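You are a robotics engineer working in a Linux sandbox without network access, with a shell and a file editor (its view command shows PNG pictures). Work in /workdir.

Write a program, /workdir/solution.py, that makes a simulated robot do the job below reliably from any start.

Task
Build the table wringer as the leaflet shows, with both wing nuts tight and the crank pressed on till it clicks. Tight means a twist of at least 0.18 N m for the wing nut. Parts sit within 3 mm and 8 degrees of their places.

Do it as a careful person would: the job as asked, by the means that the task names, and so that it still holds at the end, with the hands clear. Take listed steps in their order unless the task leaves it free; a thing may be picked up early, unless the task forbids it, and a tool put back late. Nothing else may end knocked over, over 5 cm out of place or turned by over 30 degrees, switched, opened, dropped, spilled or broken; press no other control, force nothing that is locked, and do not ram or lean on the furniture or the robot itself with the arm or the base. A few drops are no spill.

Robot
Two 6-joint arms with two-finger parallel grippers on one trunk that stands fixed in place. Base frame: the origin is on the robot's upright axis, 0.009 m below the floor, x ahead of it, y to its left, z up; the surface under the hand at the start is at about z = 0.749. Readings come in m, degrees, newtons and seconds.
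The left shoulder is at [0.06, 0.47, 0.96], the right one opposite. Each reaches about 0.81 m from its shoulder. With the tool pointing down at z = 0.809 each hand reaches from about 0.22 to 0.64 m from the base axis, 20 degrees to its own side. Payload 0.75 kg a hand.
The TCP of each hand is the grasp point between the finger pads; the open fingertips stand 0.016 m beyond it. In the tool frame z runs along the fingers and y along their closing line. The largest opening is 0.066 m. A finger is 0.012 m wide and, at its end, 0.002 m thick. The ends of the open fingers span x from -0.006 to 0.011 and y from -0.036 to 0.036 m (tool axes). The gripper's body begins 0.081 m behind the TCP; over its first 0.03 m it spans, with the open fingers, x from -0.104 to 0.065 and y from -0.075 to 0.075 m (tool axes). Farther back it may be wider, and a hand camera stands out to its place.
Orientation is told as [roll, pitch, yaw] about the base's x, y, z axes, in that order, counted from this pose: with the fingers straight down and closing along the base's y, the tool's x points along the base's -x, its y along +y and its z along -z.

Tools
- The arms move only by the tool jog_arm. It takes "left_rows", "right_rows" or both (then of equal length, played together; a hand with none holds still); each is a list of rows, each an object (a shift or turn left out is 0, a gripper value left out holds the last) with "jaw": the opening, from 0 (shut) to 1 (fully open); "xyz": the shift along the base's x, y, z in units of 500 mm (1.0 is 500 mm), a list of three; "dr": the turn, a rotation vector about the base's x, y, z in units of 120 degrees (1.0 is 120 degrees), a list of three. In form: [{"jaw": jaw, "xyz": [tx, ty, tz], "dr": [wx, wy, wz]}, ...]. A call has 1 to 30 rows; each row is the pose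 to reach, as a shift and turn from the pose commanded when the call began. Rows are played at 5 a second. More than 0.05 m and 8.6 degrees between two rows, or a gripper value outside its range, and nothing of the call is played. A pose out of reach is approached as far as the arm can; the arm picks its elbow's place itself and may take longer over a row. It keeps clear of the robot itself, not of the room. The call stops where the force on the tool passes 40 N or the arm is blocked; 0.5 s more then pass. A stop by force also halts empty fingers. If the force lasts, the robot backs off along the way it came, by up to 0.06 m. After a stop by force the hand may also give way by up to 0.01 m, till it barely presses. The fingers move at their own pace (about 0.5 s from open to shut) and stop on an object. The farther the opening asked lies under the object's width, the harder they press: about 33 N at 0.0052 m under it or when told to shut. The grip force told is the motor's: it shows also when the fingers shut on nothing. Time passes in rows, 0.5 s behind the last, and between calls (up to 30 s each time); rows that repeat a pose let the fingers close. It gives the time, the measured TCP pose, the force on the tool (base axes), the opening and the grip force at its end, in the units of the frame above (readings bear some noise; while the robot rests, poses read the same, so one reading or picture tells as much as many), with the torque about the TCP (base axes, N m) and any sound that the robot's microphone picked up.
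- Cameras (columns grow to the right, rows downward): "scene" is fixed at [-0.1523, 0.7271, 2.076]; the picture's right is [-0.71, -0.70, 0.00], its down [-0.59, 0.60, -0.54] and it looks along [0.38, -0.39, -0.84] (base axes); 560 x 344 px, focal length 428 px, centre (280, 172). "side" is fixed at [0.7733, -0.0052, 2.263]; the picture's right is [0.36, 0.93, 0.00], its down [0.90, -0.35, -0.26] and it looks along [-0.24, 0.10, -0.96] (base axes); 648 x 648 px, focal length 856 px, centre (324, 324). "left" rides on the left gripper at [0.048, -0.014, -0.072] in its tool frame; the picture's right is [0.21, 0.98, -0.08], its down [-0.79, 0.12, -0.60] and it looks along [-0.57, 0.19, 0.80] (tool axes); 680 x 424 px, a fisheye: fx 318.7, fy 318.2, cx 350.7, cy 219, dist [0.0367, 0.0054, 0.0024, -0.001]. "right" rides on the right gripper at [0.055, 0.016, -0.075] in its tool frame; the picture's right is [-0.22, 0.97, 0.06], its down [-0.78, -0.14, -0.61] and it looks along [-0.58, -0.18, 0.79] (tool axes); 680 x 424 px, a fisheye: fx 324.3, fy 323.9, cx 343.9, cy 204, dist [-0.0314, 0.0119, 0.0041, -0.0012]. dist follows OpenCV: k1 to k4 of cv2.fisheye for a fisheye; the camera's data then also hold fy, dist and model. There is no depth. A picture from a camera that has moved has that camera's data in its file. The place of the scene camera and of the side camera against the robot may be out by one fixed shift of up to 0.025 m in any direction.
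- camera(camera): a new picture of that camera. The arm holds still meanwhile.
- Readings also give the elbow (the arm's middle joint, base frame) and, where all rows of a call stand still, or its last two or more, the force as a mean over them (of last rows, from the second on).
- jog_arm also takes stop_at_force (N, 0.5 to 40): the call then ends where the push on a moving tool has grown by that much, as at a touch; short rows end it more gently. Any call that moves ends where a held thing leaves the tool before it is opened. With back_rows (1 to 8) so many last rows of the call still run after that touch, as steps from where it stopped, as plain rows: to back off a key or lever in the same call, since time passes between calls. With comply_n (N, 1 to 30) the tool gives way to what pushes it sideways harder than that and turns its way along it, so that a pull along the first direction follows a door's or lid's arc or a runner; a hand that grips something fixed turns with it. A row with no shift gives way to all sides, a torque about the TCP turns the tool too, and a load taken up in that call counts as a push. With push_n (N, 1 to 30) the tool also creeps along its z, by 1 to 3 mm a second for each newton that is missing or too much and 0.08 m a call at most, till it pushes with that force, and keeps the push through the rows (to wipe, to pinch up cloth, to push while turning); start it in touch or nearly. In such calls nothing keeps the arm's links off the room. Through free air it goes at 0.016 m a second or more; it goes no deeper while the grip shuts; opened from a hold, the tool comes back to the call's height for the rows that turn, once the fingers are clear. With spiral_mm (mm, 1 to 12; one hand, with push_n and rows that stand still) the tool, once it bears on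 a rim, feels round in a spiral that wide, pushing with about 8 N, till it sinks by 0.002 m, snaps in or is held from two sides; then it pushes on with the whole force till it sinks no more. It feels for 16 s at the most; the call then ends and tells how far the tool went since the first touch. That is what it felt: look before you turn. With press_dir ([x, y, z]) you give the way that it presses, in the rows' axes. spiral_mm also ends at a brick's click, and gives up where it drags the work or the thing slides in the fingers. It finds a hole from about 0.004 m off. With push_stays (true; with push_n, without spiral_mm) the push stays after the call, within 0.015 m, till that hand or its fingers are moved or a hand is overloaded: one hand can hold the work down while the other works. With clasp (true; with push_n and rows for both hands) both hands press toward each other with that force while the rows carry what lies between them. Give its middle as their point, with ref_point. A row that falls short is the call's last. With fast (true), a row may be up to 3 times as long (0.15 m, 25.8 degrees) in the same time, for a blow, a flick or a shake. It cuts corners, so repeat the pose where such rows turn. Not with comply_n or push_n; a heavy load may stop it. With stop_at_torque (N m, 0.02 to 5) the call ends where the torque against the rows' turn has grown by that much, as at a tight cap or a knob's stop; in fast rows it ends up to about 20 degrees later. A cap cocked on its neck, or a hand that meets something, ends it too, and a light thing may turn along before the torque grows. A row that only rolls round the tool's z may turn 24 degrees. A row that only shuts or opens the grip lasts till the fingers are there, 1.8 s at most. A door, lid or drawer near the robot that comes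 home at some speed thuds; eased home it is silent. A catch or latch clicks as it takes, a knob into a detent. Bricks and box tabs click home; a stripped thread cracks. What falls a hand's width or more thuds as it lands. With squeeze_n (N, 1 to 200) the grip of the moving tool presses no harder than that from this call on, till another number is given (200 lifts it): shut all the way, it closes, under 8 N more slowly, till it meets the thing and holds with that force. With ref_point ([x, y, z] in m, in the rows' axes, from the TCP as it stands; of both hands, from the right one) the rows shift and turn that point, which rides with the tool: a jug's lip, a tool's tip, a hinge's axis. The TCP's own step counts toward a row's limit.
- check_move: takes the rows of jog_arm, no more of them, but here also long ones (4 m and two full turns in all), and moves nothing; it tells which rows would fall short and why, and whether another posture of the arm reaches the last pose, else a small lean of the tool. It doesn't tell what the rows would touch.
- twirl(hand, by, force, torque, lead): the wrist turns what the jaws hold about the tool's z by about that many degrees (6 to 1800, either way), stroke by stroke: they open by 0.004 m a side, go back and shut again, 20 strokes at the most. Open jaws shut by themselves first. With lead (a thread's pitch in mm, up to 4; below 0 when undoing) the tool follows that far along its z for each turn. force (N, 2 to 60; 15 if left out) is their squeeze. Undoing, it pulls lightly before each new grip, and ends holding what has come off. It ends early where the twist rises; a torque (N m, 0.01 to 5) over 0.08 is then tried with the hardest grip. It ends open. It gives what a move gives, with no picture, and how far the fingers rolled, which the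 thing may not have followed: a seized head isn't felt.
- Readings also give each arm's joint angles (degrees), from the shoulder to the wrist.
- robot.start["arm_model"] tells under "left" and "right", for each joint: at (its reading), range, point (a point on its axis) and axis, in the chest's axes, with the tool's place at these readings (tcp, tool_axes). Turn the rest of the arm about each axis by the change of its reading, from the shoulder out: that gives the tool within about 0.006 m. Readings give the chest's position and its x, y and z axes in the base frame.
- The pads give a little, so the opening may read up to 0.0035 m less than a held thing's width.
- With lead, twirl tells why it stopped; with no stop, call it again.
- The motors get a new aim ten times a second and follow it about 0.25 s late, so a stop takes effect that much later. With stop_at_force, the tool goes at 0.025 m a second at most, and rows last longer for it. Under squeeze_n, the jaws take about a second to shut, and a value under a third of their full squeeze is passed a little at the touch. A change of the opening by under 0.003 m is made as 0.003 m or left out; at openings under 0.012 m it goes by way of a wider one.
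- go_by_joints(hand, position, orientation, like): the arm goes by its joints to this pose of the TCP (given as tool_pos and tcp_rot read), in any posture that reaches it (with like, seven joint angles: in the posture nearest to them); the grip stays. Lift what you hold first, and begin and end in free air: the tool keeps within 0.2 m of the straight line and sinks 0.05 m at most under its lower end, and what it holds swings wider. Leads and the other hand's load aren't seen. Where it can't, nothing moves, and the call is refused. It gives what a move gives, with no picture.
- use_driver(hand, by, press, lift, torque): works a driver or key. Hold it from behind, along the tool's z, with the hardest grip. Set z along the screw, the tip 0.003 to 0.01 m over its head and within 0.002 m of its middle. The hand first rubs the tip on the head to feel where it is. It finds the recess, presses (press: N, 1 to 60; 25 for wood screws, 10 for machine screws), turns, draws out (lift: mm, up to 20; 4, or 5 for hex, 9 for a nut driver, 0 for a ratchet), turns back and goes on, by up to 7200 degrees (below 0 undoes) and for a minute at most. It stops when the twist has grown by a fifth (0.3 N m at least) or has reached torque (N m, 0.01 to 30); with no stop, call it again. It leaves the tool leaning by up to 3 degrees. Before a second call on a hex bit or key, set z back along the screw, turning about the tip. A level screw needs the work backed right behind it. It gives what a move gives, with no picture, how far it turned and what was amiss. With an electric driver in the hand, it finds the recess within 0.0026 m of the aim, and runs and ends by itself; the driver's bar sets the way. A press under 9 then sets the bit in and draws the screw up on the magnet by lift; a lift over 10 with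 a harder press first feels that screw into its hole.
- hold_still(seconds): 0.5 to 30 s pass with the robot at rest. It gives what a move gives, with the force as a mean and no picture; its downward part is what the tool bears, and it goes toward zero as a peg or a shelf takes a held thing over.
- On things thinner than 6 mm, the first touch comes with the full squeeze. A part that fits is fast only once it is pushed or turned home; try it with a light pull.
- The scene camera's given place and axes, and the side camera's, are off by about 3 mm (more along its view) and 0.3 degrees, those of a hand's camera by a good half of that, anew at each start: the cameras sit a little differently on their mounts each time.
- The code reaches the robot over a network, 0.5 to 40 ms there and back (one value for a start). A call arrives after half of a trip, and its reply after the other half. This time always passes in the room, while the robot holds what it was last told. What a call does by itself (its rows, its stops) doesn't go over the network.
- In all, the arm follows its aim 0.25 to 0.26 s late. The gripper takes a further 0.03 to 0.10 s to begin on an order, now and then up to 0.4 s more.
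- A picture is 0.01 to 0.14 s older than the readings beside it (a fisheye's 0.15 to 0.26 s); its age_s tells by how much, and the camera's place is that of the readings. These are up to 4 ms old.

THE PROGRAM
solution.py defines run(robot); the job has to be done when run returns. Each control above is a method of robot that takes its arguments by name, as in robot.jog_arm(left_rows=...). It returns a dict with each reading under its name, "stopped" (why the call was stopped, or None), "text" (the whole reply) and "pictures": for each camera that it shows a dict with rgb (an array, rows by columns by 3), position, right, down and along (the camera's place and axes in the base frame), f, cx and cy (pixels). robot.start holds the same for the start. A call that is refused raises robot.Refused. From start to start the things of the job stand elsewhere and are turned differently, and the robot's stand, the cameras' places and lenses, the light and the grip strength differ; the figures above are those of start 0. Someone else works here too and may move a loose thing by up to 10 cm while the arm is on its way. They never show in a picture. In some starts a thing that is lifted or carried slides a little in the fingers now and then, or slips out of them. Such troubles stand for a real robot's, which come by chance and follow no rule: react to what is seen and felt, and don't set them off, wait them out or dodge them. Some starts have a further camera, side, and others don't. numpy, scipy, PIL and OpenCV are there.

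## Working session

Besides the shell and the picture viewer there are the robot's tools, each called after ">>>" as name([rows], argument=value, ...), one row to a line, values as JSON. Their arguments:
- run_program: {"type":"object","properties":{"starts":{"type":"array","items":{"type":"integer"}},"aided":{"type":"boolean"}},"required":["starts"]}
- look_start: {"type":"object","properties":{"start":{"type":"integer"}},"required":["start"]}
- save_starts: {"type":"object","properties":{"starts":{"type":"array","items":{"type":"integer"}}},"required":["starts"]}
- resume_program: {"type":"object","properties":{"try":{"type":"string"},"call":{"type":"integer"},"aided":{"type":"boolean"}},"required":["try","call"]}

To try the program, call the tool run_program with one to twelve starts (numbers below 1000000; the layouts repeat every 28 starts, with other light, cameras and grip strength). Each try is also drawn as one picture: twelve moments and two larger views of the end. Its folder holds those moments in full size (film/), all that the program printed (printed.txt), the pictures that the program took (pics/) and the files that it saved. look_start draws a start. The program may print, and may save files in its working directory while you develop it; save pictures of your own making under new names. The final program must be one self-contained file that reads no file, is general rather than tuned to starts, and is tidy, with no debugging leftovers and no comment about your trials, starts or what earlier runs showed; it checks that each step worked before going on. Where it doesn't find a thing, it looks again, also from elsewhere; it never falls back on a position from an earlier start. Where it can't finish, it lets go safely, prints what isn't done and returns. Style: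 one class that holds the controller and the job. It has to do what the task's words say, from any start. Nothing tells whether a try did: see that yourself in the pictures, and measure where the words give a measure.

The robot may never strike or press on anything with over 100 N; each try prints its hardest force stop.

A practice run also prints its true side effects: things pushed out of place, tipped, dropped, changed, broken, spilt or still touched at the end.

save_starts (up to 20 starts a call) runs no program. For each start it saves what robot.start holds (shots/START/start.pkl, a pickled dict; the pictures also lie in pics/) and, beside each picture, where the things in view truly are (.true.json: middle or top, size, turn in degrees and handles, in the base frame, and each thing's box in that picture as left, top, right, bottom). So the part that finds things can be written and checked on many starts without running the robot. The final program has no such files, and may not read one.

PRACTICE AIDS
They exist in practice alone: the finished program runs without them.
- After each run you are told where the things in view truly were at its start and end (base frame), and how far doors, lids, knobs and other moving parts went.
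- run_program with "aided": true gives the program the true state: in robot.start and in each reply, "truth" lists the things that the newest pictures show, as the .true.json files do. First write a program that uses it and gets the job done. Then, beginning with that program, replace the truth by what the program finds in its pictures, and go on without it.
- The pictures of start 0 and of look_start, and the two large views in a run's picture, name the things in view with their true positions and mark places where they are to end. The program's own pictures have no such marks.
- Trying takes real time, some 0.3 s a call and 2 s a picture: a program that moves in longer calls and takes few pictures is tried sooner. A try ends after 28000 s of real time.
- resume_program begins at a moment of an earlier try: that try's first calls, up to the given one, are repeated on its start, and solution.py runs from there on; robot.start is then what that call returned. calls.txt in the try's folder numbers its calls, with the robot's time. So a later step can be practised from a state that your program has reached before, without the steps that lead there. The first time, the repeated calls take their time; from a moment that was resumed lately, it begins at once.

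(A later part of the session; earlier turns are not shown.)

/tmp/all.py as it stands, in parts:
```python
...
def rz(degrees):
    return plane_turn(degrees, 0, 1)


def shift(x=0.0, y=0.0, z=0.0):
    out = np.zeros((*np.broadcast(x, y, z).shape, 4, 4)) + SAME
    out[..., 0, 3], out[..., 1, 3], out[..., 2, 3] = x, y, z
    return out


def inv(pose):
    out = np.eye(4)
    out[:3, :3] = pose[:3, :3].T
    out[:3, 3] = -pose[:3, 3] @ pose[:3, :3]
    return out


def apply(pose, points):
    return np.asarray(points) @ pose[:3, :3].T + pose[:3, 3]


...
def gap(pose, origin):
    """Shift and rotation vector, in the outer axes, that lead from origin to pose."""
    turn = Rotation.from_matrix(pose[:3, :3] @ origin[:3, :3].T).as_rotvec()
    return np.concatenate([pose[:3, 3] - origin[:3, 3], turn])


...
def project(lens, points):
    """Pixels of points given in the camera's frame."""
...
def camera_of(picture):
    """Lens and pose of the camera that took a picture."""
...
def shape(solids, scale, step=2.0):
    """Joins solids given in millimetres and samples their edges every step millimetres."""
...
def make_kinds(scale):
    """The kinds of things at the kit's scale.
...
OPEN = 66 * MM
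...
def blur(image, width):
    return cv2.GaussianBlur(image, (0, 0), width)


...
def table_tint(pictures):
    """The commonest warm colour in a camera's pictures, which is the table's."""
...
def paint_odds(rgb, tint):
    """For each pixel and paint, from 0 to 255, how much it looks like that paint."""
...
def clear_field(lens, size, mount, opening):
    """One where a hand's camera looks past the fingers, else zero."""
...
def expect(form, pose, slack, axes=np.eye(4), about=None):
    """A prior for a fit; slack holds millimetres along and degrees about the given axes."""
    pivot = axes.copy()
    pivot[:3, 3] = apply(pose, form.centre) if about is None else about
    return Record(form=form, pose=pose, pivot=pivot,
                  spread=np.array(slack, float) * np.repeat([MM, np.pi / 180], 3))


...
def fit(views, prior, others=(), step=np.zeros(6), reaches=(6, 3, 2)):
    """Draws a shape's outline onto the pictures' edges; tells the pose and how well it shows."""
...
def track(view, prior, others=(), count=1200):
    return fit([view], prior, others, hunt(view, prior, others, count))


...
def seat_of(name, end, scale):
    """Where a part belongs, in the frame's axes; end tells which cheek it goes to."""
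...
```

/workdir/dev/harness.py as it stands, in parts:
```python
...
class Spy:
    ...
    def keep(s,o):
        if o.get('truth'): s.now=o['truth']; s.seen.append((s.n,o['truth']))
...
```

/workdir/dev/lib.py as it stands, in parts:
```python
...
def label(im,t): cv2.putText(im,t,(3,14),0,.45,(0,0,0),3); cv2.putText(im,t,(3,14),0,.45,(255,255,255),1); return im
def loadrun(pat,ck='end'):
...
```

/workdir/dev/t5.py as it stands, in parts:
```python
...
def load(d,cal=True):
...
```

View /tmp/t.jpg

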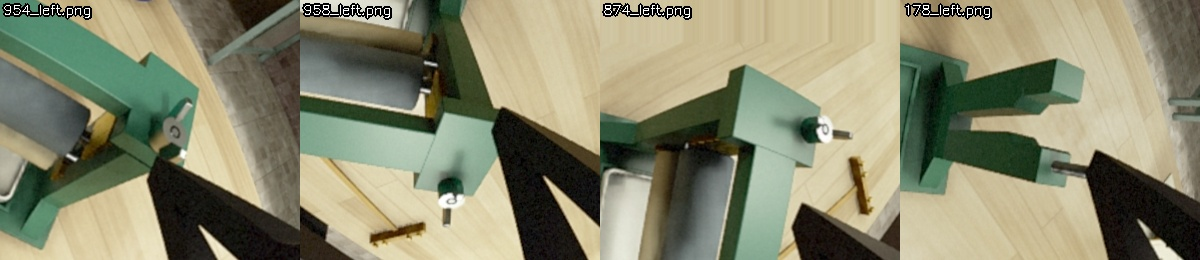

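```bash
cd /workdir/dev; cat > chk4.py <<'E'
from lib import *
import json
J,V,_=loadrun('075_start261','end'); mount=J.arms['left'].mount
num=lambda f:int(os.path.basename(f).split('_')[0])
def pics(d): return sorted(glob.glob('/workdir/runs/%s/pics/*left*.png'%d),key=num)
F=pics('077_start1006'); rgb=lambda f:np.ascontiguousarray(cv2.imread(f)[...,::-1])
tint=table_tint([rgb(f) for f in F[1:15]]); k=1.062; K=make_kinds(k); cap=K['frame'].form
T=shift(.480,.388,.857-.103*k)@rz(-83.7); keep=[]
for f in F:
    if not 170<num(f)<480: continue
    lens,pose=camera_of(json.load(open(f[:-3]+'json'))); q=apply(inv(pose),T[:3,3]); px=project(lens,q)
    if not(q[2]>0 and 120<px[0]<560 and 20<px[1]<330): continue
    im=rgb(f); v=Record(lens=lens,pose=pose,rgb=im,blurred={},mount=mount,light=blur((im/np.float32(255))**2.2,.7),odds=paint_odds(im,tint),clear=clear_field(lens,im.shape[:2],mount,OPEN))
    fr=track(v,expect(cap,T,(10,10,10,3,3,3),pose,pose[:3,3]),[],3000)
    fr=fit([v],expect(cap,fr.pose,(5,5,5,2,2,2)),[(K['pan'].form,fr.pose@seat_of('pan',1,k))],reaches=(4,3,2))
    if fr.score<.35 or fr.count<200: continue
    p=track(v,expect(K['pan'].form,fr.pose@seat_of('pan',1,k),(4,4,2,1,1,1),fr.pose),[(cap,fr.pose)],800)
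    e=gap(inv(fr.pose)@p.pose,seat_of('pan',1,k))*[1e3,1e3,1e3,57,57,57]
    if p.score>.35 and p.count>120: keep.append((v,p.pose,f)); print(num(f),'frame %.2f pan %.2f n%d'%(fr.score,p.score,p.count),e.round(1))
ims=[label(cv2.getRectSubPix(cv2.resize(cv2.imread(f),None,fx=2,fy=2,interpolation=cv2.INTER_CUBIC),(640,480),tuple(map(float,2*project(v.lens,apply(inv(v.pose),P[:3,3]))))),'1006 %d'%num(f)) for v,P,f in (keep[-1],keep[-3])]
b=np.array([.541,.317,.917]); C=[]
for f in pics('078_start1008'):
    lens,pose=camera_of(json.load(open(f[:-3]+'json'))); q=apply(inv(pose),b); px=project(lens,q)
    if q[2]>0 and 100<px[0]<580 and 30<px[1]<300 and num(f)<620:
        c=cv2.getRectSubPix(cv2.imread(f),(70,70),tuple(map(float,px))).astype(float)+5
        if ((c[...,2]>2*c[...,1])&(c[...,0]>.75*c[...,1])).sum()>150: C.append((f,px))
print([num(f) for f,_ in C])
im2=[label(cv2.copyMakeBorder(cv2.imread(f)[:,20:660],0,0,0,0,0),'1008 %d'%num(f)) for f,px in (C[-3],C[-1])]
cv2.imwrite('/tmp/t.jpg',np.vstack([np.hstack(ims),np.hstack(im2)]))
E
timeout 500 python chk4.py
```

```text
292 frame 0.54 pan 0.37 n202 [-0.2  6.2  1.1  0.8  0.5  0.3]
295 frame 0.39 pan 0.37 n121 [-1.1  5.2  4.   0.2  0.1 -0.5]
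329 frame 0.54 pan 0.38 n216 [ 2.2  2.  -0.4  0.4 -0.3 -0.1]
340 frame 0.51 pan 0.44 n146 [ 1.   1.9 -0.6 -0.2 -0.3 -0.1]
342 frame 0.48 pan 0.42 n154 [-0.6  2.2 -1.3  0.1 -0.6 -0.3]
349 frame 0.52 pan 0.43 n264 [ 1.6  1.8 -0.1 -0.1  0.1 -0.1]
369 frame 0.47 pan 0.48 n212 [ 3.   1.7 -0.8  0.9  0.3  0.1]
[486, 488, 495]
```

View /tmp/t.jpg

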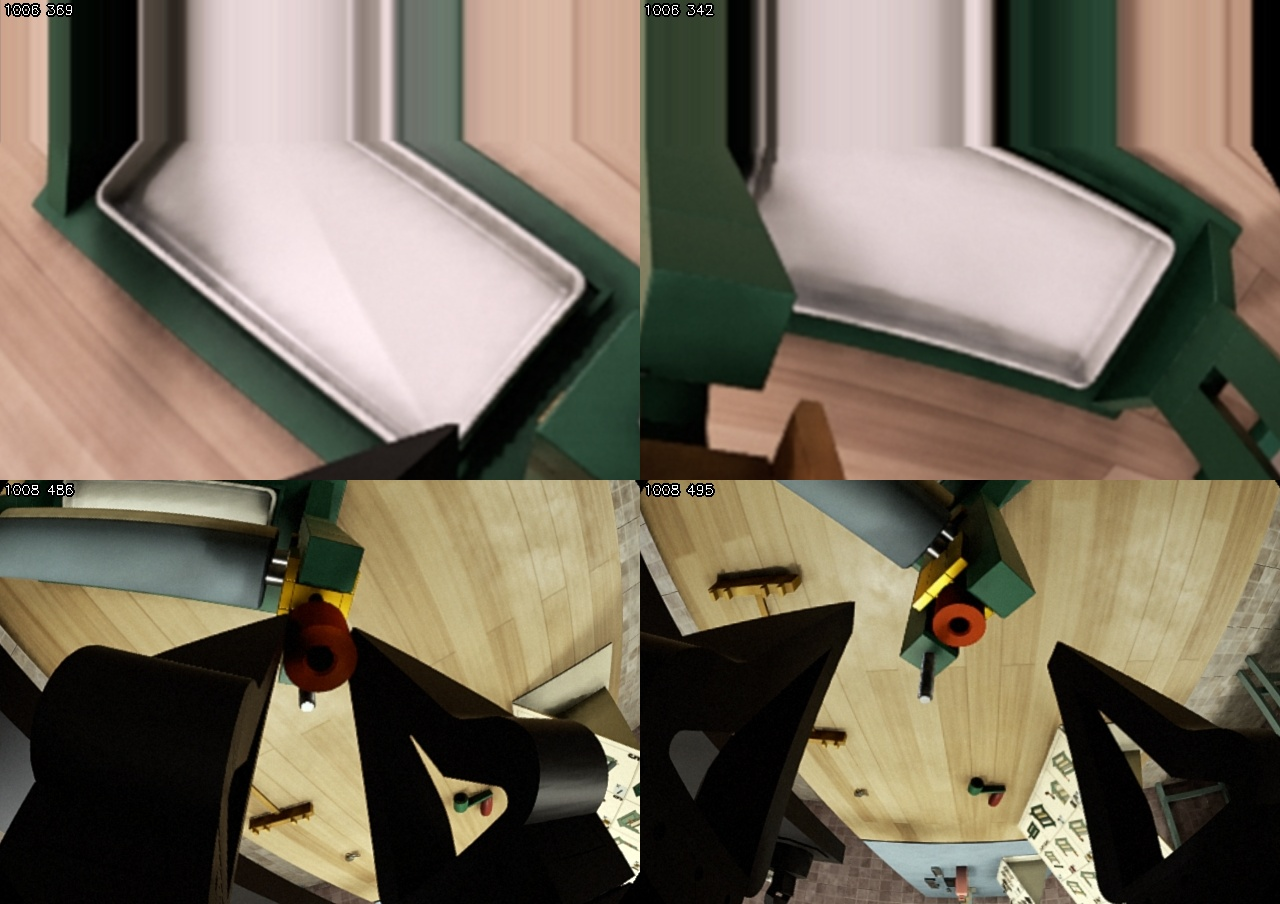

